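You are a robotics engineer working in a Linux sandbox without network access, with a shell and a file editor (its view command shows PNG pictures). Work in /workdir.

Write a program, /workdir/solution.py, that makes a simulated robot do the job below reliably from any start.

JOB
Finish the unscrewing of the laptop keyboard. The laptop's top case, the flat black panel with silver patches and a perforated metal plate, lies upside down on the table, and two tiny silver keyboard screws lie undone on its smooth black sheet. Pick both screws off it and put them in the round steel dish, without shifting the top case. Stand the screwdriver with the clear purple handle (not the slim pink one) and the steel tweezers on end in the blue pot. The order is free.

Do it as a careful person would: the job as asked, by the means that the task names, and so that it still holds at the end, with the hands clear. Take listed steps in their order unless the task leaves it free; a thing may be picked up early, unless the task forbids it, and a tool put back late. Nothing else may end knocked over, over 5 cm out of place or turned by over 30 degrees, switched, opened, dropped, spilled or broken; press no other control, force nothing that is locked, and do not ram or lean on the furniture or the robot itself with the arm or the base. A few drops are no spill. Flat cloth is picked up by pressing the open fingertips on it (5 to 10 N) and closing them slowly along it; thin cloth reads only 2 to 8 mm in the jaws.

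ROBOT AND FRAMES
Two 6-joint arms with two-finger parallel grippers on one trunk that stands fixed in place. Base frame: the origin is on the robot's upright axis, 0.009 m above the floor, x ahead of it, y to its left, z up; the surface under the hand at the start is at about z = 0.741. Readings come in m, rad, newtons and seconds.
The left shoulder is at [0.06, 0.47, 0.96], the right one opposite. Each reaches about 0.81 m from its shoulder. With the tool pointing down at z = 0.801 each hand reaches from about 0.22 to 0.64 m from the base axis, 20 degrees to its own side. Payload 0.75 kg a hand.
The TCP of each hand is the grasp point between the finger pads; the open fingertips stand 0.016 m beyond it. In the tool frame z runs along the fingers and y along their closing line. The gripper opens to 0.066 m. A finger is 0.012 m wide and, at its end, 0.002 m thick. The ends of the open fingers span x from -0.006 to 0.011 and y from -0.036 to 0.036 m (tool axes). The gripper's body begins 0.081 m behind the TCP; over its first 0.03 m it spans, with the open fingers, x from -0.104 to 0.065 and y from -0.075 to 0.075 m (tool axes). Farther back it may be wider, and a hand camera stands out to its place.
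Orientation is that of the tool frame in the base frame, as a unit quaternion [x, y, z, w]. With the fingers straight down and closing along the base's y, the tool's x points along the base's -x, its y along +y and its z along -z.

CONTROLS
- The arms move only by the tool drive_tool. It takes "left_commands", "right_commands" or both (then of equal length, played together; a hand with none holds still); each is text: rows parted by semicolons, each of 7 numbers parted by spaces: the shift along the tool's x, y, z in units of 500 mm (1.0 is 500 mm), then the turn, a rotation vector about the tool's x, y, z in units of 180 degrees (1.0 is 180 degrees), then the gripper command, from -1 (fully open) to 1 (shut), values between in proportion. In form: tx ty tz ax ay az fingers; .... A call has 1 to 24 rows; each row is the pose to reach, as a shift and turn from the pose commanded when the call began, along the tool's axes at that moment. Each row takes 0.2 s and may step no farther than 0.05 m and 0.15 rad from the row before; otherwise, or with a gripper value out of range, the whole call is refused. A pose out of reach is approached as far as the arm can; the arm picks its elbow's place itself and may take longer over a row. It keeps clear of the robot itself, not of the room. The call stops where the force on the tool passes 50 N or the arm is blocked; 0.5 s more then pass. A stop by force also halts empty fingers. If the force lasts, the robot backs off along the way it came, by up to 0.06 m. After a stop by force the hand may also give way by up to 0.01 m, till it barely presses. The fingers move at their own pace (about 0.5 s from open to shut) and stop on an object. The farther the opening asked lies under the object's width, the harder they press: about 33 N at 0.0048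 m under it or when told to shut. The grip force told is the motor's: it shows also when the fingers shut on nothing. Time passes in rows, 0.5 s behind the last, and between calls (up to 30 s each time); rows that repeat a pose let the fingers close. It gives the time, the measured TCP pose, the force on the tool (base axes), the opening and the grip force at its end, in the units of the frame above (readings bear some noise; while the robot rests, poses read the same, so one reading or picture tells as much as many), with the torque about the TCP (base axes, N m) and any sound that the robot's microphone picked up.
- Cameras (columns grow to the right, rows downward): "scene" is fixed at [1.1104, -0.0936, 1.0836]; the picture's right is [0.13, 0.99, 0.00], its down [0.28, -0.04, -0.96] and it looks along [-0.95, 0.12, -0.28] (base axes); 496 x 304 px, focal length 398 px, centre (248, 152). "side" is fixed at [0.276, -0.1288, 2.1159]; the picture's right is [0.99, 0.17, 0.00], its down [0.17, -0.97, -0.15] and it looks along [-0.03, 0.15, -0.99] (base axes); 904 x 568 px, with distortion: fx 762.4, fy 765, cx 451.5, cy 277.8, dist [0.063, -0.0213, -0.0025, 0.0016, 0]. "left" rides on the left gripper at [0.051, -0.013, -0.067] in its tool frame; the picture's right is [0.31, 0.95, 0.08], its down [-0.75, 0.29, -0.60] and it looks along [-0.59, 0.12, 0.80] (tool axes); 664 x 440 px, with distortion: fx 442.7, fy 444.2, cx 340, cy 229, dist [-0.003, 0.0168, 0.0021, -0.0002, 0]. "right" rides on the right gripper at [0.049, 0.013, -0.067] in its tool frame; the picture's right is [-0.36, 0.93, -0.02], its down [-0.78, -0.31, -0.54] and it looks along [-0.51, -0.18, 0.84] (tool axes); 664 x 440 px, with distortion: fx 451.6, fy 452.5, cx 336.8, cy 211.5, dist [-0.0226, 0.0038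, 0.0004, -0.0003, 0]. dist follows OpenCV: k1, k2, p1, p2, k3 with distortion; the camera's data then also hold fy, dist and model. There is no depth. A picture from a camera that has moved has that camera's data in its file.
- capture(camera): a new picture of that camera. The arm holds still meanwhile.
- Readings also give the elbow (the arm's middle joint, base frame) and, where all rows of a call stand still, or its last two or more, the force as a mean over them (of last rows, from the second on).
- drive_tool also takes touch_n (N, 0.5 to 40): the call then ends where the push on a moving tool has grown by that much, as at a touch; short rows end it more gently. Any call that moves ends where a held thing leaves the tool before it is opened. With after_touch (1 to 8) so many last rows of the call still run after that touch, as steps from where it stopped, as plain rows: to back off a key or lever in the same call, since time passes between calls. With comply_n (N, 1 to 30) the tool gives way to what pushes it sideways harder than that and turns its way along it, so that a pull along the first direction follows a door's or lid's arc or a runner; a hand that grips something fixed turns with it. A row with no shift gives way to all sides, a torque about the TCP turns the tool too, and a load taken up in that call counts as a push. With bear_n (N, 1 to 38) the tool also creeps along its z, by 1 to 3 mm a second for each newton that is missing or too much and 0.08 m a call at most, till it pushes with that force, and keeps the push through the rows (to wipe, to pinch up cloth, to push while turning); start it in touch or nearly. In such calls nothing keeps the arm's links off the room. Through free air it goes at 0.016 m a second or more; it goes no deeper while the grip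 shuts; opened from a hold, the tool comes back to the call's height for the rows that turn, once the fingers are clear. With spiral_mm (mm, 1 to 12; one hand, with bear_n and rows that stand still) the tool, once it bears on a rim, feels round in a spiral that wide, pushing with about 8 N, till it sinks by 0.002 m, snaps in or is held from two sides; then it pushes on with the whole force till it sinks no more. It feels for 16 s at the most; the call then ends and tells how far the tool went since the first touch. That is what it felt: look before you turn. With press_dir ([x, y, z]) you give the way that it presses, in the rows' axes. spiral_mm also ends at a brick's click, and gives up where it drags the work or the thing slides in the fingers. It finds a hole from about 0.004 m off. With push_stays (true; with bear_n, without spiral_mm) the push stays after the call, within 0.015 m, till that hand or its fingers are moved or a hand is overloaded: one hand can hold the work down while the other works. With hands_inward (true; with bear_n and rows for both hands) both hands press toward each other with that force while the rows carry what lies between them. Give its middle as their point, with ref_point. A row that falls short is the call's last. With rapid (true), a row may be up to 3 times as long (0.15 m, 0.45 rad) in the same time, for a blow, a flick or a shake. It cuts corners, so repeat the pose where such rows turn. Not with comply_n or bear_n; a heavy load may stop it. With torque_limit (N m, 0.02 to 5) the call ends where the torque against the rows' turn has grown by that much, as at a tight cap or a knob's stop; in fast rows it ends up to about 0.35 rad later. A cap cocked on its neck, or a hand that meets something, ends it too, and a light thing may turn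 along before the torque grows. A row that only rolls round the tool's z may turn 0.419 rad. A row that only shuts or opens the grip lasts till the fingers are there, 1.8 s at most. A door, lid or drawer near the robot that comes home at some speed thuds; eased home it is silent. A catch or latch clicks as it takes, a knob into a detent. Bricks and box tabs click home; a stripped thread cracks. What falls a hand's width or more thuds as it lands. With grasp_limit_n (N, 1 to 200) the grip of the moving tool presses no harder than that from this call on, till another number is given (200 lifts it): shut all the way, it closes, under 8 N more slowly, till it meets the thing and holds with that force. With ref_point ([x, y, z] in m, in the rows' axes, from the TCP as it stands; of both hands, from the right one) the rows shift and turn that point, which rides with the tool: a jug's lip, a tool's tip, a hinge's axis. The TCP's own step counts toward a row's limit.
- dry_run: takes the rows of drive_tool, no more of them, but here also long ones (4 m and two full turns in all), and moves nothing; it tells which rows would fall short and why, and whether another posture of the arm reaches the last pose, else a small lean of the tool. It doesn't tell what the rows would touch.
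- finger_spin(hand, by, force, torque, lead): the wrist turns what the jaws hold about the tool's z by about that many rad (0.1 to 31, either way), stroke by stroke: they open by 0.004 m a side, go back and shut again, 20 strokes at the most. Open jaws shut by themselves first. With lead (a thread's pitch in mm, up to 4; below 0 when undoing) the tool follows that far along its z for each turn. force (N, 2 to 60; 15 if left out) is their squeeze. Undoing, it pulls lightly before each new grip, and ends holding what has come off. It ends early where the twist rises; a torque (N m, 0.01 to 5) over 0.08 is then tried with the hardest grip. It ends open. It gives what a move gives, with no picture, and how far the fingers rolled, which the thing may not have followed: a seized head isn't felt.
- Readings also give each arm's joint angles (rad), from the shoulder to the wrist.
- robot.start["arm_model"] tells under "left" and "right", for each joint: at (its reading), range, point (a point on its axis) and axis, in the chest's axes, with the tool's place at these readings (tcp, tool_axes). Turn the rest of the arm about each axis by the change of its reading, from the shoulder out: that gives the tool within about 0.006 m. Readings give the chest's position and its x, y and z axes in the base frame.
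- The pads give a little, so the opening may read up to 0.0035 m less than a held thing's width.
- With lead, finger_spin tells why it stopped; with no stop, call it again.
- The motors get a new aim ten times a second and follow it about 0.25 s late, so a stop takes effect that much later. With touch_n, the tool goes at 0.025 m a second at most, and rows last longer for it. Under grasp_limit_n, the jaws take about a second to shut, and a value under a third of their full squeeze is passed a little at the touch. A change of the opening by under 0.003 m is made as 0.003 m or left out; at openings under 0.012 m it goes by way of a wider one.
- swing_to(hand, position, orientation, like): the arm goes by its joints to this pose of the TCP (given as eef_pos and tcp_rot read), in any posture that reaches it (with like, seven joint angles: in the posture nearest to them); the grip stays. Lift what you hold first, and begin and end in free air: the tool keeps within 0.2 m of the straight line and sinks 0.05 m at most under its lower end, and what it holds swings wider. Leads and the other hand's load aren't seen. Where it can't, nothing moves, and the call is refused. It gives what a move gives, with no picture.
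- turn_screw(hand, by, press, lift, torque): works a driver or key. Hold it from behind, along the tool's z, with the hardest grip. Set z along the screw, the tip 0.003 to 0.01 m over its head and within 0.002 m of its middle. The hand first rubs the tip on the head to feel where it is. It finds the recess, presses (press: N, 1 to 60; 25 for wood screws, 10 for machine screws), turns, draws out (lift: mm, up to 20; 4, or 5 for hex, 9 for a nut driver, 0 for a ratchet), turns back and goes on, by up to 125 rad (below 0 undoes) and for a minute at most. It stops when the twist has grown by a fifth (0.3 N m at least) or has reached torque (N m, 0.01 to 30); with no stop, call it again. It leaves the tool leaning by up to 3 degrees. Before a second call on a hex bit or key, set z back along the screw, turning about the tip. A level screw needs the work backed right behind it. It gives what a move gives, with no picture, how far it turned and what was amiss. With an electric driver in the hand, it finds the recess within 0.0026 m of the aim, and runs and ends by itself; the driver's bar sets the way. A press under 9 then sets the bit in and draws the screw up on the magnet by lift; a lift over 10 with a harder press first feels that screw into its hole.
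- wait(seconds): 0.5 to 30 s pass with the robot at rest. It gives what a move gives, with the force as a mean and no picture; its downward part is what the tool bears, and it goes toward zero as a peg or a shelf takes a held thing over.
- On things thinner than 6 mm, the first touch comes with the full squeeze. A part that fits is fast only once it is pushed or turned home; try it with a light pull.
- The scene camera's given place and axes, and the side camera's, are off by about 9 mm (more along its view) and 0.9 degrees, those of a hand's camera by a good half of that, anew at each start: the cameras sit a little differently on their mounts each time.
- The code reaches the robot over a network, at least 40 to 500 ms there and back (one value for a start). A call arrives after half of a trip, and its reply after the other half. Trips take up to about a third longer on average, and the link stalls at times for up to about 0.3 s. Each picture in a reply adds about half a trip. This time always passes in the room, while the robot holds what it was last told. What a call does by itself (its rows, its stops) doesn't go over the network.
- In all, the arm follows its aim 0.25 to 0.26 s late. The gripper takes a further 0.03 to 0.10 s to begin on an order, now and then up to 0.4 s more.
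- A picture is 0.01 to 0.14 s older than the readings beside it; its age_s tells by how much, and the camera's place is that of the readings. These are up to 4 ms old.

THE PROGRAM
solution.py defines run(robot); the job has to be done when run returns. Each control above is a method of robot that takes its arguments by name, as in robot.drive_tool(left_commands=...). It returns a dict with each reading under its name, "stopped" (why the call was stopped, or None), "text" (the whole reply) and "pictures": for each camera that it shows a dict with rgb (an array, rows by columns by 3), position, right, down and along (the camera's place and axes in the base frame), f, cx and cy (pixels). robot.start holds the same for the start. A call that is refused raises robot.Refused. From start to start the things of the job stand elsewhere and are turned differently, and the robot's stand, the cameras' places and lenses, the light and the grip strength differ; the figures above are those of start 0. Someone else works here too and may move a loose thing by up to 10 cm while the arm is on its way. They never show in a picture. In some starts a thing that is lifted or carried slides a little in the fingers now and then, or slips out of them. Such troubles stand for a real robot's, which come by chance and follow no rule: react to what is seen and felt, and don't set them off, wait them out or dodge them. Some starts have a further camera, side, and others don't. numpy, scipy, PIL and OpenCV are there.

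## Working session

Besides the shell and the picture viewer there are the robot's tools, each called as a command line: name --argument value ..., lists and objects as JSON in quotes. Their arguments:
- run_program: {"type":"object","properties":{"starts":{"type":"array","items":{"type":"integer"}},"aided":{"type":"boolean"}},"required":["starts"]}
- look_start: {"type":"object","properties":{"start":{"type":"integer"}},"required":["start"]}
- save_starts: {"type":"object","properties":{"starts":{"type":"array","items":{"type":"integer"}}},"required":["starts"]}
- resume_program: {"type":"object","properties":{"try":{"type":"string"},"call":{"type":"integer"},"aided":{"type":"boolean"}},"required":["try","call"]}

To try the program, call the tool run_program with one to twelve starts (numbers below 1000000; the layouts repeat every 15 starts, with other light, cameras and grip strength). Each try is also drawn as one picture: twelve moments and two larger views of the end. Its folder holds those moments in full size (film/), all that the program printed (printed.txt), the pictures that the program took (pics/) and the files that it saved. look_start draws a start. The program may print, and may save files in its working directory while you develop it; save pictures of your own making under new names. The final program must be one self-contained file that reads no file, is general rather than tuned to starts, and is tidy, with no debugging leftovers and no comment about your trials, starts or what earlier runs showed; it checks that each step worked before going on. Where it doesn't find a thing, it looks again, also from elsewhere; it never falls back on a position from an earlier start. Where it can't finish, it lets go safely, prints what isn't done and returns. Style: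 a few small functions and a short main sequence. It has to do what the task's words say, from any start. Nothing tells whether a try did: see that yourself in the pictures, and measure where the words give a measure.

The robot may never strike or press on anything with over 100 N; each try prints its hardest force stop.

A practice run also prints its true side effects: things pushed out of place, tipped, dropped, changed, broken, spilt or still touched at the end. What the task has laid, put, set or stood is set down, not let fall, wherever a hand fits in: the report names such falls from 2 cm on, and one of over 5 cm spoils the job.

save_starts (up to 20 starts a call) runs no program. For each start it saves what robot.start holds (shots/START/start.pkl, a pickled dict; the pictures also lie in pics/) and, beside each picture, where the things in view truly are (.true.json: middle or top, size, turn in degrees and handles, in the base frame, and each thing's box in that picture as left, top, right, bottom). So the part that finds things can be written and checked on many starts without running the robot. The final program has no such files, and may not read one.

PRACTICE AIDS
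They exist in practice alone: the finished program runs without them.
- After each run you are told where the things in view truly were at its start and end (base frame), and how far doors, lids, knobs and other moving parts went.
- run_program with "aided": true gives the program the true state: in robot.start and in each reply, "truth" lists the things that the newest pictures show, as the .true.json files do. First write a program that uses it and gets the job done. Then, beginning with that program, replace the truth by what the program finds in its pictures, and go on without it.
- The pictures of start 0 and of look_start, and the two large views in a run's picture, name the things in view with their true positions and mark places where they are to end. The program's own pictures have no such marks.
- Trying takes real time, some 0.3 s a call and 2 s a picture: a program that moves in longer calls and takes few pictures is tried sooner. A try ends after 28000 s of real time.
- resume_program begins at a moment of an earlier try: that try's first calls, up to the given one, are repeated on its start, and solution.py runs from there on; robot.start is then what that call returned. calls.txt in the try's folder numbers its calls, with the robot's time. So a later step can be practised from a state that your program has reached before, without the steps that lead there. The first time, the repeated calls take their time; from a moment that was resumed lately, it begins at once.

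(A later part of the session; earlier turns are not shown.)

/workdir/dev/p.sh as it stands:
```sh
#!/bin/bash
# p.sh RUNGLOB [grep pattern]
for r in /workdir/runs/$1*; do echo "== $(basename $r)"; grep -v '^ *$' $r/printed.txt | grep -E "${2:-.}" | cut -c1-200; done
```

```bash
cd /workdir && dev/p.sh 012 | grep -v -E "line_up|locate dish"
```

```text
== 012_start0
65 survey 18 ('top', 0.36) ('dis', 0.85) ('pot', 0.22) ('scr', 0.4) ('twe', 0.48)
92 case [ 343.4 -202.7  740.2] 276.5 0.32 [ 279.  -118.7  748.7  274.  -179.2  748.7] <343 -201 745 y-84.0 t0 z[0.741, 0.749]>
106 hover []
first screw into the dish: the screw is not between the fingers
124 case [ 343.4 -202.7  740.2] 276.5 0.33 [ 273.8 -179.2  748.7  279.  -118.7  748.7] <343 -201 745 y-84.0 t0 z[0.741, 0.749]>
138 hover []
first screw into the dish: the screw is not between the fingers
157 case [ 343.4 -202.7  740.1] 276.5 0.32 [ 273.8 -179.2  748.6  279.  -118.5  748.6] <343 -201 745 y-84.0 t0 z[0.741, 0.749]>
168 hover []
first screw into the dish: the screw is not between the fingers
188 case [ 343.4 -202.7  740.2] 276.5 0.32 [ 278.7 -118.5  748.7  273.8 -179.4  748.7] <343 -201 745 y-84.0 t0 z[0.741, 0.749]>
201 hover []
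first screw into the dish: the screw is not between the fingers
220 case [ 343.4 -201.5  740.3] 276.5 0.32 [ 278.6 -118.6  748.8  273.7 -179.3  748.8] <343 -201 745 y-84.0 t0 z[0.741, 0.749]>
234 hover []
first screw into the dish: the screw is not between the fingers
252 case [ 343.4 -201.5  740.4] 276.5 0.32 [ 278.6 -118.6  748.9  273.7 -179.3  748.9] <343 -201 745 y-84.0 t0 z[0.741, 0.749]>
270 hover []
second screw into the dish: the screw is not between the fingers
289 case [ 342.2 -201.5  740.5] 276.5 0.32 [ 278.7 -118.4  749.   273.5 -179.2  749. ] <343 -201 745 y-84.0 t0 z[0.741, 0.749]>
303 hover []
second screw into the dish: the screw is not between the fingers
323 case [ 342.2 -201.5  740.6] 276.5 0.32 [ 278.7 -118.4  749.1  273.5 -179.2  749.1] <343 -201 745 y-84.0 t0 z[0.741, 0.749]>
335 hover []
second screw into the dish: the screw is not between the fingers
354 case [ 342.2 -201.5  740.8] 276.5 0.32 [ 273.3 -179.4  749.3  278.2 -118.7  749.3] <343 -201 745 y-84.0 t0 z[0.741, 0.749]>
368 hover []
second screw into the dish: the screw is not between the fingers
387 case [ 342.2 -201.5  741. ] 276.5 0.32 [ 273.3 -179.4  749.5  278.2 -118.7  749.5] <343 -201 745 y-84.0 t0 z[0.741, 0.749]>
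402 hover []
second screw into the dish: the screw is not between the fingers
404 plan 0.44 right 0.11 [20.  0.] 0.94
412 locate pot [478.7 103.  740.9] 0.0 0.53 <480 105 784 y-110.0 t0 z[0.741, 0.826]>
416 locate tweezers [ 519.7 -176.   741.3] 356.5 0.78 <521 -175 742 y-3.0 t0 z[0.741, 0.742]>
416 plan 0.43 right 0.11 [20.  0.] 0.94
432 shifted 0
442 touch [-2.2 -1.2 -2.2 -1.4 -1.8 -2.  -2.2  0.  -0.1  0. ] 7.07
443 eased 0.1
443 at [ 0.84 -0.69 -0.4 ]
445 width 7.6
REFUSED swing_to it found no way there; nothing moved
460 down -0.11 [ 0.46  0.65 -0.6 ] [-0.07 -0.46  2.02] <486 113 805 y-125.0 t74 z[0.745, 0.866]>
472 locate pot [479.2 103.5 741.5] 0.0 0.49 <480 105 784 y-110.0 t0 z[0.741, 0.826]>
472 END <484 109 796 y-135.0 t109 z[0.746, 0.847]> <480 105 784 y-110.0 t0 z[0.741, 0.826]>
472 plan 1.87 left 0.11 [-5.   -3.98] 1.0
482 locate pot [479.7 103.5 741.5] 0.0 0.48 <480 105 784 y-110.0 t0 z[0.741, 0.826]>
488 locate screwdriver [243.8 240.3 741.5] 310.0 0.44 <244 242 746 y-50.0 t2 z[0.737, 0.755]>
488 plan 1.87 left 0.11 [-5.   -3.98] 1.0
503 shifted 238
screwdriver into the pot: the screwdriver has been moved
506 plan 1.87 left 0.11 [-5.   -3.98] 1.0
513 locate pot [479.2 103.5 741.6] 0.0 0.57 <480 105 784 y-110.0 t0 z[0.741, 0.826]>
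518 locate screwdriver [242.7 241.9 741.5] 310.0 0.48 <244 242 746 y-50.0 t2 z[0.737, 0.755]>
518 plan 1.87 left 0.11 [-5.   -3.98] 1.0
533 shifted 150
screwdriver into the pot: the screwdriver has been moved
535 plan 1.87 left 0.11 [-5.   -3.98] 1.0
543 locate pot [479.2 104.  741.4] 0.0 0.59 <480 105 784 y-110.0 t0 z[0.741, 0.826]>
547 locate screwdriver [242.2 241.9 741.3] 310.0 0.53 <244 242 746 y-50.0 t2 z[0.737, 0.755]>
547 plan 1.88 left 0.11 [-5.   -3.98] 1.0
562 shifted 112
screwdriver into the pot: the screwdriver has been moved
565 plan 1.88 left 0.11 [-5.   -3.98] 1.0
573 locate pot [478.7 104.  741.3] 0.0 0.66 <480 105 784 y-110.0 t0 z[0.741, 0.826]>
577 locate screwdriver [242.2 242.4 741.2] 310.0 0.52 <244 242 746 y-50.0 t2 z[0.737, 0.755]>
577 plan 1.88 left 0.11 [-5.   -3.98] 1.0
592 shifted 115
screwdriver into the pot: the screwdriver has been moved
594 plan 1.88 left 0.11 [-5.   -3.98] 1.0
602 locate pot [478.7 104.  741.1] 0.0 0.61 <480 105 784 y-110.0 t0 z[0.741, 0.826]>
606 locate screwdriver [242.2 241.9 741.1] 310.0 0.51 <244 242 746 y-50.0 t2 z[0.737, 0.755]>
606 plan 1.89 left 0.11 [-5.   -3.98] 1.0
620 shifted 134
screwdriver into the pot: the screwdriver has been moved
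688 survey 18 ('top', 0.29) ('dis', 0.64) ('pot', 0.16) ('scr', 0.15) ('twe', 0.13)
725 case [ 340.9 -200.7  742.7] 277.0 0.3 [ 276.3 -117.5  751.2  271.7 -178.2  751.2] <343 -201 745 y-84.0 t0 z[0.741, 0.749]>
739 hover []
first screw into the dish: the screw is not between the fingers
760 case [ 340.9 -200.7  742.8] 277.0 0.31 [ 271.5 -178.5  751.3  276.1 -117.7  751.3] <343 -201 745 y-84.0 t0 z[0.741, 0.749]>
774 hover []
first screw into the dish: the screw is not between the fingers
794 case [ 340.9 -200.7  742.7] 277.0 0.31 [ 271.5 -178.5  751.2  276.3 -117.7  751.2] <343 -201 745 y-84.0 t0 z[0.741, 0.749]>
812 hover []
first screw into the dish: the screw is not between the fingers
833 case [ 340.9 -200.7  742.7] 277.0 0.32 [ 276.1 -117.5  751.2  271.4 -178.3  751.2] <343 -201 745 y-84.0 t0 z[0.741, 0.749]>
848 hover []
first screw into the dish: the screw is not between the fingers
868 case [ 340.9 -200.7  742.7] 277.0 0.32 [ 276.1 -117.5  751.2  271.4 -178.3  751.2] <343 -201 745 y-84.0 t0 z[0.741, 0.749]>
884 hover []
first screw into the dish: the screw is not between the fingers
905 case [ 340.9 -200.7  742.8] 277.0 0.32 [ 276.3 -117.7  751.3  271.7 -178.2  751.3] <343 -201 745 y-84.0 t0 z[0.741, 0.749]>
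918 hover []
second screw into the dish: the screw is not between the fingers
940 case [ 340.9 -200.7  742.8] 277.0 0.32 [ 271.4 -178.3  751.3  276.1 -117.7  751.3] <343 -201 745 y-84.0 t0 z[0.741, 0.749]>
953 hover []
second screw into the dish: the screw is not between the fingers
975 case [ 340.9 -200.7  742.8] 277.0 0.32 [ 276.1 -117.5  751.3  271.7 -178.2  751.3] <343 -201 745 y-84.0 t0 z[0.741, 0.749]>
988 hover []
second screw into the dish: the screw is not between the fingers
1010 case [ 340.9 -200.7  742.8] 277.0 0.32 [ 271.4 -178.3  751.3  276.1 -117.5  751.3] <343 -201 745 y-84.0 t0 z[0.741, 0.749]>
1025 hover []
second screw into the dish: the screw is not between the fingers
1046 case [ 340.9 -200.7  742.2] 277.0 0.31 [ 276.5 -117.2  750.7  271.9 -178.   750.7] <343 -201 745 y-84.0 t0 z[0.741, 0.749]>
1062 hover []
second screw into the dish: the screw is not between the fingers
1064 plan 1.84 left 0.11 [-5.   -3.98] 1.0
1078 locate pot [363.3  93.8 742.2] 0.0 0.11 <480 105 784 y-110.0 t0 z[0.741, 0.826]>
1084 locate pot [479.3 101.8 742.4] 0.0 0.14 <480 105 784 y-110.0 t0 z[0.741, 0.826]>
1092 locate pot [355.3 157.3 742.4] 0.0 0.01 <480 105 784 y-110.0 t0 z[0.741, 0.826]>
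1097 locate pot [492.3 131.3 743.1] 0.0 0.34 <480 105 784 y-110.0 t0 z[0.741, 0.826]>
1103 locate screwdriver [231.8 256.6 743.1] 310.5 0.46 <244 242 746 y-50.0 t2 z[0.737, 0.755]>
1108 locate screwdriver [221.3 263.9 743.1] 316.5 0.8 <244 242 746 y-50.0 t2 z[0.737, 0.755]>
1108 plan 1.32 left 0.11 [0. 0.] 1.0
screwdriver into the pot: a move is out of reach
1120 plan 1.32 left 0.11 [0. 0.] 1.0
1132 locate pot [433.8 109.3 743.8] 0.0 0.06 <480 105 784 y-110.0 t0 z[0.741, 0.826]>
1139 locate pot [441.3  97.8 744.4] 0.0 0.26 <480 105 784 y-110.0 t0 z[0.741, 0.826]>
1146 locate screwdriver [235.5 262.9 744.5] 310.5 0.69 <244 242 746 y-50.0 t2 z[0.737, 0.755]>
1146 plan 1.74 left 0.11 [-5.   -3.98] 1.0
1163 shifted 377
screwdriver into the pot: the screwdriver has been moved
1165 plan 1.74 left 0.11 [-5.   -3.98] 1.0
1174 locate pot [387.3  96.8 745.1] 0.0 0.11 <480 105 784 y-110.0 t0 z[0.741, 0.826]>
1181 locate pot [493.8 103.3 745.4] 0.0 0.11 <480 105 784 y-110.0 t0 z[0.741, 0.826]>
1187 locate pot [487.8  92.8 745.3] 0.0 0.2 <480 105 784 y-110.0 t0 z[0.741, 0.826]>
1195 locate pot [461.8 146.3 745.5] 0.0 0.05 <480 105 784 y-110.0 t0 z[0.741, 0.826]>
screwdriver into the pot: the pot is not where it was seen
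Not done: first screw into the dish, second screw into the dish, screwdriver into the pot
== 012_start28
71 survey 23 ('top', 0.43) ('dis', 0.82) ('pot', 0.17) ('scr', 0.45) ('twe', 0.29)
106 case [ 407.5 -198.3  747.9] 263.0 0.34 [ 356.4  -99.4  756.4  341.8 -158.8  756.4] <413 -195 755 y-97.0 t0 z[0.751, 0.759]>
117 hover []
first screw into the dish: the screw is not between the fingers
133 case [ 407.5 -198.3  749.6] 263.0 0.27 [ 341.6 -159.   758.1  356.2  -99.6  758.1] <413 -195 755 y-97.0 t0 z[0.751, 0.759]>
144 hover []
first screw into the dish: the screw is not between the fingers
162 case [ 407.5 -198.3  749.8] 263.0 0.26 [ 341.3 -159.2  758.3  356.1 -100.1  758.3] <413 -195 755 y-97.0 t0 z[0.751, 0.759]>
172 hover [array([-2.046 , -0.2525, -0.    ])]
186 touch [-1.1 -0.4 -2.5  0.  -1.8 -0.1 -1.9 -2.1 -1.8  0.  -0.1  0. ] 9.86
186 eased 0.2
186 at [-1.21  1.13 -1.82]
189 width 3.7
191 picked <413 -195 755 y-97.0 t0 z[0.751, 0.759]>
205 touch [-0.5 -1.3 -3.5 -3.8 -0.5 -0.4  0.  -0.2] 8.91
206 eased 0.2
228 case [ 407.5 -198.3  750.1] 263.0 0.24 [ 356.1 -100.1  758.6] <413 -195 755 y-97.0 t0 z[0.751, 0.759]>
239 hover [array([-1.5498, -0.3135, -0.    ])]
248 touch [-1.5 -0.8 -3.2 -0.3 -3.2 -0.1 -1.9 -1.4 -0.5  0.   0.1] 11.25
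249 eased 0.2
249 at [-0.38  2.01 -2.05]
251 width 3.7
253 picked <413 -195 755 y-97.0 t0 z[0.751, 0.759]>
267 touch [-1.5 -1.3 -1.  -4.9 -0.6 -1.8  0.  -0.1 -0.1] 12.56
268 eased 0.7
279 plan 20.3 right 0.1 [15.  0.] 0.97
283 locate tweezers [ 593.6 -162.6  750.6] 99.5 0.61 <599 -158 751 y100.0 t0 z[0.751, 0.752]>
283 plan 20.2 right 0.1 [15.  0.] -0.97
297 shifted 68
304 touch [-2.6 -0.5 -2.9 -3.3  0.  -5.2  0.1 -0.1  0. ] 5.02
305 eased 7.1
305 at [-3.13 -4.26 -7.6 ]
307 width 0.0
tweezers into the pot: the fingers are empty
311 plan 20.2 right 0.1 [15.  0.] -0.97
317 locate tweezers [ 594.6 -163.1  750.7] 99.5 0.72 <599 -158 751 y100.0 t0 z[0.751, 0.752]>
317 plan 20.2 right 0.1 [15.  0.] 0.97
334 shifted 0
342 touch [-4.5 -1.7 -0.9 -3.9 -1.7 -0.2 -4.3  0.  -0.1  0. ] 9.96
342 eased 1.6
342 at [ 0.66 -0.23 -1.2 ]
345 width 7.7
347 pass [0.35 0.05 0.75] 75.0 0.03 0.05 1.57
362 touch [-1.8 -3.  -0.2 -4.  -0.1 -0.9 -2.5 -0.5  0.  -0.3  0. ] 11.03
363 eased 0.2
367 plan 20.2 right 0.1 [15.  0.] 0.97
373 locate tweezers [516.6 -65.1 750.8] 80.5 0.1 <367 96 751 y75.0 t0 z[0.751, 0.752]>
377 locate tweezers [784.1 -77.1 750.6] 176.5 0.14 <367 96 751 y75.0 t0 z[0.751, 0.752]>
381 locate tweezers [435.6  10.4 750.7] 326.5 0.11 <367 96 751 y75.0 t0 z[0.751, 0.752]>
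385 locate tweezers [516.1 -65.6 750.7] 80.5 0.1 <367 96 751 y75.0 t0 z[0.751, 0.752]>
tweezers into the pot: the tweezers is not where it was seen
385 plan 0.67 left 0.11 [-5.  0.] 1.0
396 locate pot [618.6 161.9 750.6] 0.0 0.85 <620 166 793 y119.0 t0 z[0.751, 0.836]>
399 locate screwdriver [462.6 199.4 750.6] 128.0 0.48 <461 203 756 y129.0 t2 z[0.747, 0.765]>
399 plan 0.67 left 0.11 [-5.  0.] 1.0
412 shifted 29
421 touch [ 0.  -2.6 -2.2 -1.1 -1.8 -1.  -0.4 -3.7  0.  -0.1  0. ] 11.07
422 eased 0.1
422 at [-0.97  0.04 -1.  ]
424 width 9.7
439 down 0.47 [ 0.85 -0.49 -0.21] [ 2.11 -0.82  5.87] <627 162 820 y152.0 t75 z[0.753, 0.887]>
452 locate pot [619.6 160.9 750.7] 0.0 0.78 <621 166 793 y119.0 t0 z[0.751, 0.836]>
452 END <628 161 808 y145.0 t52 z[0.75, 0.866]> <621 166 793 y119.0 t0 z[0.751, 0.836]>
518 survey 22 ('top', 0.41) ('dis', 0.83) ('pot', 0.15) ('scr', 0.1) ('twe', 0.34)
518 plan 0.2 left 0.11 [5. 0.] 1.0
554 locate pot [620.3 160.3 750.7] 0.0 0.63 <621 166 793 y119.0 t0 z[0.751, 0.836]>
558 locate tweezers [364.8  92.3 750.6] 74.5 0.79 <367 96 751 y75.0 t0 z[0.751, 0.752]>
558 plan 0.2 left 0.11 [5. 0.] 1.0
569 shifted 0
579 touch [ 0.  -3.4 -0.7 -1.1 -1.4 -3.  -0.3 -2.2 -1.2  0.   0.   0. ] 15.71
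579 eased 0.1
579 at [-0.48  2.1  -1.14]
582 width 7.7
595 down -0.15 [ 0.83 -0.48 -0.28] [ 0.48 -0.51  2.59] <626 163 816 y150.0 t76 z[0.755, 0.877]>
608 locate pot [621.3 160.3 750.7] 0.0 0.59 <623 165 793 y119.0 t0 z[0.751, 0.836]>
608 END <622 156 807 y132.0 t113 z[0.756, 0.858]> <623 165 793 y119.0 t0 z[0.751, 0.836]>
Done.
```

```bash
cd /workdir && ls && ls dev runs && wc -l parts/*.py
```

```text
dev
parts
pics
runs
shots
solution.py
start0
v
dev:
004_start0_pnp.pkl
004_start1_pnp.pkl
004_start2_pnp.pkl
005_start28_c.pkl
005_start28_m.pkl
005_start6_c.pkl
005_start6_m.pkl
006_start40_c.pkl
006_start40_m.pkl
006_start41_c.pkl
006_start41_m.pkl
006_start42_c.pkl
006_start42_m.pkl
006_start44_c.pkl
006_start44_m.pkl
006_start45_c.pkl
006_start45_m.pkl
006_start46_c.pkl
006_start46_m.pkl
006_start47_c.pkl
006_start47_m.pkl
006_start48_c.pkl
006_start48_m.pkl
006_start49_c.pkl
006_start49_m.pkl
006_start50_c.pkl
006_start50_m.pkl
006_start52_c.pkl
006_start52_m.pkl
006_start53_c.pkl
006_start53_m.pkl
007_start0_c.pkl
007_start41_c.pkl
011_start6_c.pkl
ba.py
ba0.pkl
ba2.py
cal0.py
cal1.py
cam.py
case_tpl.png
col.py
col2.py
crops.py
ds.py
e1.py
e2.py
e3.py
fing.py
fit.py
lag.py
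lay.py
lib0.py
logs.py
mont.py
mos.py
p.sh
pnp.py
sum.py
t2.py
t3.py
t4.py
t_find.py
wrap.py
x1.py
x2.py
x3.py
x4.py

runs:
003_start0
004_start0
004_start1
004_start2
005_start28
005_start6
006_start40
006_start41
006_start42
006_start44
006_start45
006_start46
006_start47
006_start48
006_start49
006_start50
006_start52
006_start53
007_start0
007_start41
008_start0
008_start6
009_start6
010_start6
011_start6
012_start0
012_start28
   86 parts/a_kin.py
  195 parts/b_view.py
  118 parts/c_find.py
  163 parts/d_arm.py
  167 parts/e_bench.py
   55 parts/f_screws.py
   94 parts/g_tools.py
   42 parts/h_main.py
  920 total
```

```bash
cd /workdir && cat parts/a_kin.py parts/b_view.py
```

```text
from collections import namedtuple
from functools import cached_property

import cv2
import numpy as np
from scipy.ndimage import map_coordinates
from scipy.optimize import least_squares, minimize
from scipy.spatial.transform import Rotation

X, Y, Z = np.eye(3)
DOWN = np.diag([-1.0, 1.0, -1.0])

UPPER_ARM, FOREARM, HAND = np.array([0.0595, 0.0, 0.3]), 0.3, 0.2
LOWEST = np.array([-3.0, -1.5, 0.06, -3.0, -1.78, -3.0])
HIGHEST = np.array([3.0, 1.2, 3.0, 3.0, 2.15, 3.0])
SHOULDER = np.eye(6)[1]
TIP = np.array([0.002, 0.0, 0.016])
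OPEN = 0.066
TABLE, SHEET, RIM = 0.75, 0.0055, 0.085


def turn(axis, angle):
    """Rotation matrices about an axis, for one angle or an array of them."""
    vectors = np.asarray(angle, float)[..., None] * axis
    return Rotation.from_rotvec(vectors.reshape(-1, 3)).as_matrix().reshape(vectors.shape + (3,))


def level(angle):
    return np.stack([np.cos(angle), np.sin(angle), np.zeros_like(angle)], -1)


def apart(a, b):
    """Distance as seen from above."""
    return np.linalg.norm((a - b)[..., :2], axis=-1)


def ramp(value, low, high):
    return np.clip((value - low) / (high - low), 0, 1)


def choices(*values):
    """Every combination of the values, as one flat array for each."""
    return [grid.ravel() for grid in np.meshgrid(*values, indexing="ij")]


def forward(shoulder, q):
    """Tool position and rotation for joint angles."""
    q = np.moveaxis(q, -1, 0)
    upper = turn(Z, q[0]) @ turn(Y, q[1])
    fore = upper @ turn(Y, q[2])
    tool = fore @ turn(Z, q[3]) @ turn(Y, q[4]) @ turn(Z, q[5])
    return shoulder + upper @ UPPER_ARM + FOREARM * fore[..., 2] + HAND * tool[..., 2], tool


def inverse(shoulder, position, rotation, flip=1):
    """Joint angles for tool poses, NaN where they are out of reach."""
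    x, y, z = np.moveaxis(position - HAND * rotation[..., 2] - shoulder, -1, 0)
    upper, crook = np.linalg.norm(UPPER_ARM), np.arctan2(UPPER_ARM[0], UPPER_ARM[2])
    cosine = (x * x + y * y + z * z - upper**2 - FOREARM**2) / (2 * upper * FOREARM)
    bend = np.arccos(np.where(abs(cosine) <= 1, cosine, np.nan))
    waist = np.arctan2(y, x)
    lift = np.arctan2(np.hypot(x, y), z) - np.arctan2(FOREARM * np.sin(bend), upper + FOREARM * cosine) - crook
    wrist = turn(Y, -np.nan_to_num(lift + bend + crook)) @ turn(Z, -waist) @ rotation
    return np.stack([waist, lift, bend + crook,
                     np.arctan2(flip * wrist[..., 1, 2], flip * wrist[..., 0, 2]),
                     flip * np.arccos(np.clip(wrist[..., 2, 2], -1, 1)),
                     np.arctan2(flip * wrist[..., 2, 1], -flip * wrist[..., 2, 0])], -1)


def load(q):
    """Torques of the arm's own weight on its joints, in N m."""
    _, lift, elbow, roll, pitch, _ = np.moveaxis(q, -1, 0)
    sine, cosine = np.sin(lift + elbow), np.cos(lift + elbow)
    fore = 4.2 * sine + 1.1 * (sine * np.cos(pitch) + cosine * np.cos(roll) * np.sin(pitch))
    return np.stack([0 * fore, 6.6 * np.sin(lift + 0.15) + fore, fore, -1.1 * sine * np.sin(roll) * np.sin(pitch),
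                     1.1 * (cosine * np.sin(pitch) + sine * np.cos(roll) * np.cos(pitch)), 0 * fore], -1)


def true_angles(q, errors):
    return q + errors[..., :6] + errors[..., 12:] * load(q)


def fingertips(shoulder, q, errors):
    """Where the fingertips truly are at these joint readings, and how the hand is turned."""
    position, rotation = forward(shoulder, true_angles(q, errors))
    return position + rotation @ TIP, rotation


# ---------------------------------------------------------------- pictures and self-calibration

FINGER = np.array([[.0131, .0149, -.014], [.0069, .0022, .016], [.0069, 0, .016], [-.0028, 0, .016],
                   [-.0133, .0028, -.014]])
WOOD, OTHER, STEEL, DARK, BLUE, PURPLE, SURELY_WOOD = range(7)
# Spread of the unknowns of one arm: joint offsets, the camera's turn and shift, the joints' give under load.
SPREAD = np.array([.005, .012, .015, .03, .03, .03] + [.006] * 3 + [.0003] * 3 + [0, .003, .005, .02, .02, 0])


def fingers(width):
    """Outlines of the two fingertips in the tool frame."""
    return [((FINGER + Y * width / 2) * [1, side, 1])[::side] for side in (1, -1)]


def wood(rgb):
    r, g, b = np.moveaxis(rgb.astype(np.float32) + 6, -1, 0)
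    return (r > 1.4 * g) & (g > 1.2 * b)


def brightness(rgb):
    return np.log(rgb.mean(-1, dtype=np.float32) + 15)


class View:
    """A picture from a hand camera, with the camera's place as calibrated."""

    def __init__(self, picture, arm):
        self.rgb, self.arm, self.q, self.width = picture["rgb"], arm, arm.q, arm.width
        self.focal = np.array([picture["f"], picture.get("fy", picture["f"])])
        self.middle = np.array([picture["cx"], picture["cy"]])
        self.dist = picture.get("dist", np.zeros(5))
        position, rotation = forward(arm.shoulder, arm.q)
        self.mount = rotation.T @ (picture["position"] - position)
        self.mount_axes = rotation.T @ np.column_stack([picture[k] for k in ("right", "down", "along")])
        self.position, self.axes = camera_pose(arm.shoulder, arm.q, arm.errors, self.mount + arm.bracket, self.mount_axes)

    def pixels(self, local):
        x, y = np.moveaxis(np.clip(local[..., :2] / np.maximum(local[..., 2:], 1e-6), -1.6, 1.6), -1, 0)
        k1, k2, p1, p2, _ = self.dist
        square = x * x + y * y
        gain = 1 + k1 * square + k2 * square**2 + 2 * p1 * y + 2 * p2 * x
        return np.stack([x * gain + p2 * square, y * gain + p1 * square], -1) * self.focal + self.middle

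    def project(self, points):
        return self.pixels((points - self.position) @ self.axes)

    def project_tool(self, points):
        return self.pixels((points - self.mount - self.arm.bracket) @ self.mount_axes)

    def clear(self, width=None):
        """Mask of the pixels that the fingers leave free."""
        mask = np.zeros(self.rgb.shape[:2], np.uint8)
        mask[3:-3, 3:-3] = 1
        for outline in map(self.project_tool, fingers(width or self.width)):
            outline[[0, 4]] += 20 * (outline[[0, 4]] - outline[[1, 3]])
            cv2.fillPoly(mask, [np.int32(outline)], 0)
        return cv2.erode(mask, np.ones((9, 9)))

    @cached_property
    def materials(self):
        """How much each pixel looks like each material. The fingers serve for white balance."""
        cast = np.log(np.median(self.rgb[self.clear() == 0], 0) + 2) - [0.11, 0, -0.11]
        r, g, b = np.moveaxis(np.float32(np.log(self.rgb + 4.0) - np.clip(cast - cast.mean(), -0.1, 0.1)), -1, 0)
        warmth_nearby = cv2.morphologyEx(cv2.GaussianBlur(r - b, (0, 0), 2), cv2.MORPH_CLOSE, np.ones((31, 31)))
        other = ramp((r - b) / np.clip(warmth_nearby, np.interp(r, [3.8, 4.6], [1, 0.4]), 1), 0.8, 0.35)
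        green, light = g - (r + b) / 2, ramp(brightness(self.rgb), 4.3, 4.8)
        pale, violet = other * ramp(b - r, 0.65, 0.35) * ramp(green, 0.25, 0.12), ramp(green, -0.04, -0.14)
        return np.uint8(255 * np.stack([1 - other, other, pale * (1 - violet) * light, other * (1 - light),
                                        ramp(b - r, 0.05, 0.4) * (1 - light), pale * violet * ramp(b, 3.2, 3.7),
                                        wood(self.rgb)], -1))

    def sample(self, points, image):
        """The image's values at a grid of points in the room, and which of them the picture shows."""
        where = self.project(points).astype(np.float32)
        return cv2.remap(image, where, None, cv2.INTER_LINEAR), cv2.remap(self.clear(), where, None, cv2.INTER_NEAREST)

    def gaze(self, height):
        """Where the middle of the picture meets a level plane."""
        return self.position + self.axes[:, 2] * (height - self.position[2]) / self.axes[2, 2]


def camera_pose(shoulder, q, errors, mount, mount_axes):
    position, rotation = forward(shoulder, true_angles(q, errors))
    twist = Rotation.from_rotvec(errors[..., 6:9]).as_matrix()
    local = TIP[:, None] + twist @ (mount + errors[..., 9:12] - TIP)[..., None]
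    return position + (rotation @ local)[..., 0], rotation @ twist @ mount_axes


def grid(centre, half_length, half_width, step, angle=0.0):
    """A level grid of points whose columns run along the angle."""
    along, across = (np.arange(-round(half / step), round(half / step) + 1) * step for half in (half_length, half_width))
    return centre + along[None, :, None] * level(angle) + across[:, None, None] * level(angle + np.pi / 2)


def fit_bracket(views):
    """How far the camera sits from its stated place, by where the open fingers show in its pictures."""
    light = np.percentile([view.rgb.max(2) for view in views], 80, axis=0).clip(0, 110) + 10.0
    edges = np.array([[a + (b - a) * f, a + (b - a) * (f + 0.01)]
                      for outline in fingers(OPEN) for a, b in zip(outline, outline[1:])
                      if np.linalg.norm(a - b) > 0.005 for f in np.linspace(0.08, 0.92, 10)])

    def contrast(shift, image, gap):
        start, end = np.moveaxis(views[0].project_tool(edges - shift), 1, 0)
        normal = (end - start)[:, ::-1] * [-gap, gap] / np.linalg.norm(end - start, axis=1, keepdims=True)
        inside, outside = (map_coordinates(image, p.T[::-1], order=1, mode="nearest") for p in (start - normal, start + normal))
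        return np.mean(inside - outside)

    shift = np.zeros(3)
    for gap in (24, 12, 6, 3, 1.5):
        image = cv2.GaussianBlur(light if gap < 4 else np.log(light), (0, 0), gap)
        options = dict(initial_simplex=shift + np.eye(4, 3, -1) * gap / 4000, xatol=3e-5, fatol=1)
        shift = minimize(contrast, shift, (image, gap), "Nelder-Mead", options=options).x
    return views[0].arm.bracket + shift


def describe(view, height):
    """Find the picture's keypoints on its top-down image."""
    centre = view.gaze(height)
    step = np.linalg.norm(centre - view.position) / 450
    rgb, seen = view.sample(grid(centre, 360 * step, 360 * step, step), view.rgb)
    light = brightness(rgb)
    detail = np.uint8(np.clip(128 + 110 * (light - cv2.GaussianBlur(light, (0, 0), 12)), 0, 255))
    keys, view.looks = cv2.SIFT_create(1000, contrastThreshold=0.012).detectAndCompute(detail, cv2.erode(seen, np.ones((9, 9))))
    cells = np.array([key.pt for key in keys]).reshape(-1, 2)
    view.spots = centre + (cells - 360) * step @ np.eye(2, 3)
    view.rays = (view.spots - view.position) @ view.axes
    view.on_wood = map_coordinates(cv2.blur(np.float32(wood(rgb)), (15, 15)), cells.T[::-1], order=0) > 0.8


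def match(a, b):
    """Up to twenty pairs of keypoints that two pictures share."""
    if min(len(a.spots), len(b.spots)) < 8:
        return []
    pairs = np.array([(best.queryIdx, best.trainIdx) for best, second in cv2.BFMatcher().knnMatch(a.looks, b.looks, k=2)
                      if best.distance < 0.8 * second.distance], int).reshape(-1, 2)
    pairs = pairs[np.linalg.norm(a.spots[pairs[:, 0]] - b.spots[pairs[:, 1]], axis=1) < 0.09]
    for column, view in enumerate((a, b)):
        pairs = pairs[np.unique(view.spots[pairs[:, column], 0], return_index=True)[1]]
    if len(pairs) < 8:
        return []
    _, agree = cv2.findHomography(a.spots[pairs[:, 0], :2], b.spots[pairs[:, 1], :2], cv2.RANSAC, 0.003)
    if agree is None or agree.sum() < 8:
        return []
    return np.random.default_rng(0).permutation(pairs[agree[:, 0] > 0])[:20]


class Calibration:
    """Finds the arms' errors and the table's height by making overlapping pictures agree."""

    def __init__(self, arms):
        self.arms, self.views, self.ties, self.touches, self.table = arms, [], [], [], TABLE
        self.unknowns = np.zeros(1 + 2 * len(SPREAD))

    def add(self, view):
        describe(view, self.table + SHEET)
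        for index, other in enumerate(self.views):
            if np.linalg.norm(view.gaze(self.table) - other.gaze(self.table)) < 0.5:
                self.ties += [(len(self.views), index, view.rays[a], other.rays[b], view.on_wood[a]) for a, b in match(view, other)]
        self.views.append(view)

    def learn(self, views):
        for view in views:
            self.add(view)
        if self.ties:
            self.solve()

    def solve(self):
        first, second, first_ray, second_ray, on_wood = map(np.array, zip(*self.ties))
        arm, shoulder, q, mount, mount_axes = map(np.array, zip(*[
            (self.arms.index(v.arm), v.arm.shoulder, v.q, v.mount + v.arm.bracket, v.mount_axes) for v in self.views]))

        def unpack(unknowns):
            errors = unknowns[1:].reshape(2, -1) * SPREAD
            return (TABLE + 0.012 * unknowns[0], errors) + camera_pose(shoulder, q, errors[arm], mount, mount_axes)

        def misfit(unknowns):
            table, errors, position, axes = unpack(unknowns)
            felt = [(fingertips(hand.shoulder, posture, errors[self.arms.index(hand)])[0][2] - table - height) / 0.0007
                    for hand, posture, height in self.touches]
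            a, b = (np.einsum("nij,nj->ni", axes[i], ray) for i, ray in ((first, first_ray), (second, second_ray)))
            a, b = a / a[:, 2:], b / b[:, 2:]
            over_a, over_b = (position[i, 2] - table - np.where(on_wood, 0, SHEET) for i in (first, second))
            gap = position[first] - a * over_a[:, None] - position[second] + b * over_b[:, None]
            parallax, blur = np.linalg.norm(a - b, axis=1) + 1e-9, 0.001 * (over_a + over_b)
            seen = np.stack([np.cross(gap, a - b)[:, 2] / blur,
                             (gap * (a - b)).sum(1) / np.hypot(blur, parallax * np.where(on_wood, 0.001, 0.002))]) / parallax
            return np.r_[(0.5 * seen / (1 + (seen**2).sum(0))**0.3).ravel(), felt, unknowns]

        self.unknowns = least_squares(misfit, self.unknowns, ftol=1e-4).x
        self.table, errors, positions, axes = unpack(self.unknowns)
        self.arms[0].errors, self.arms[1].errors = errors
        for index, view in enumerate(self.views):
            view.position, view.axes = positions[index], axes[index]
```

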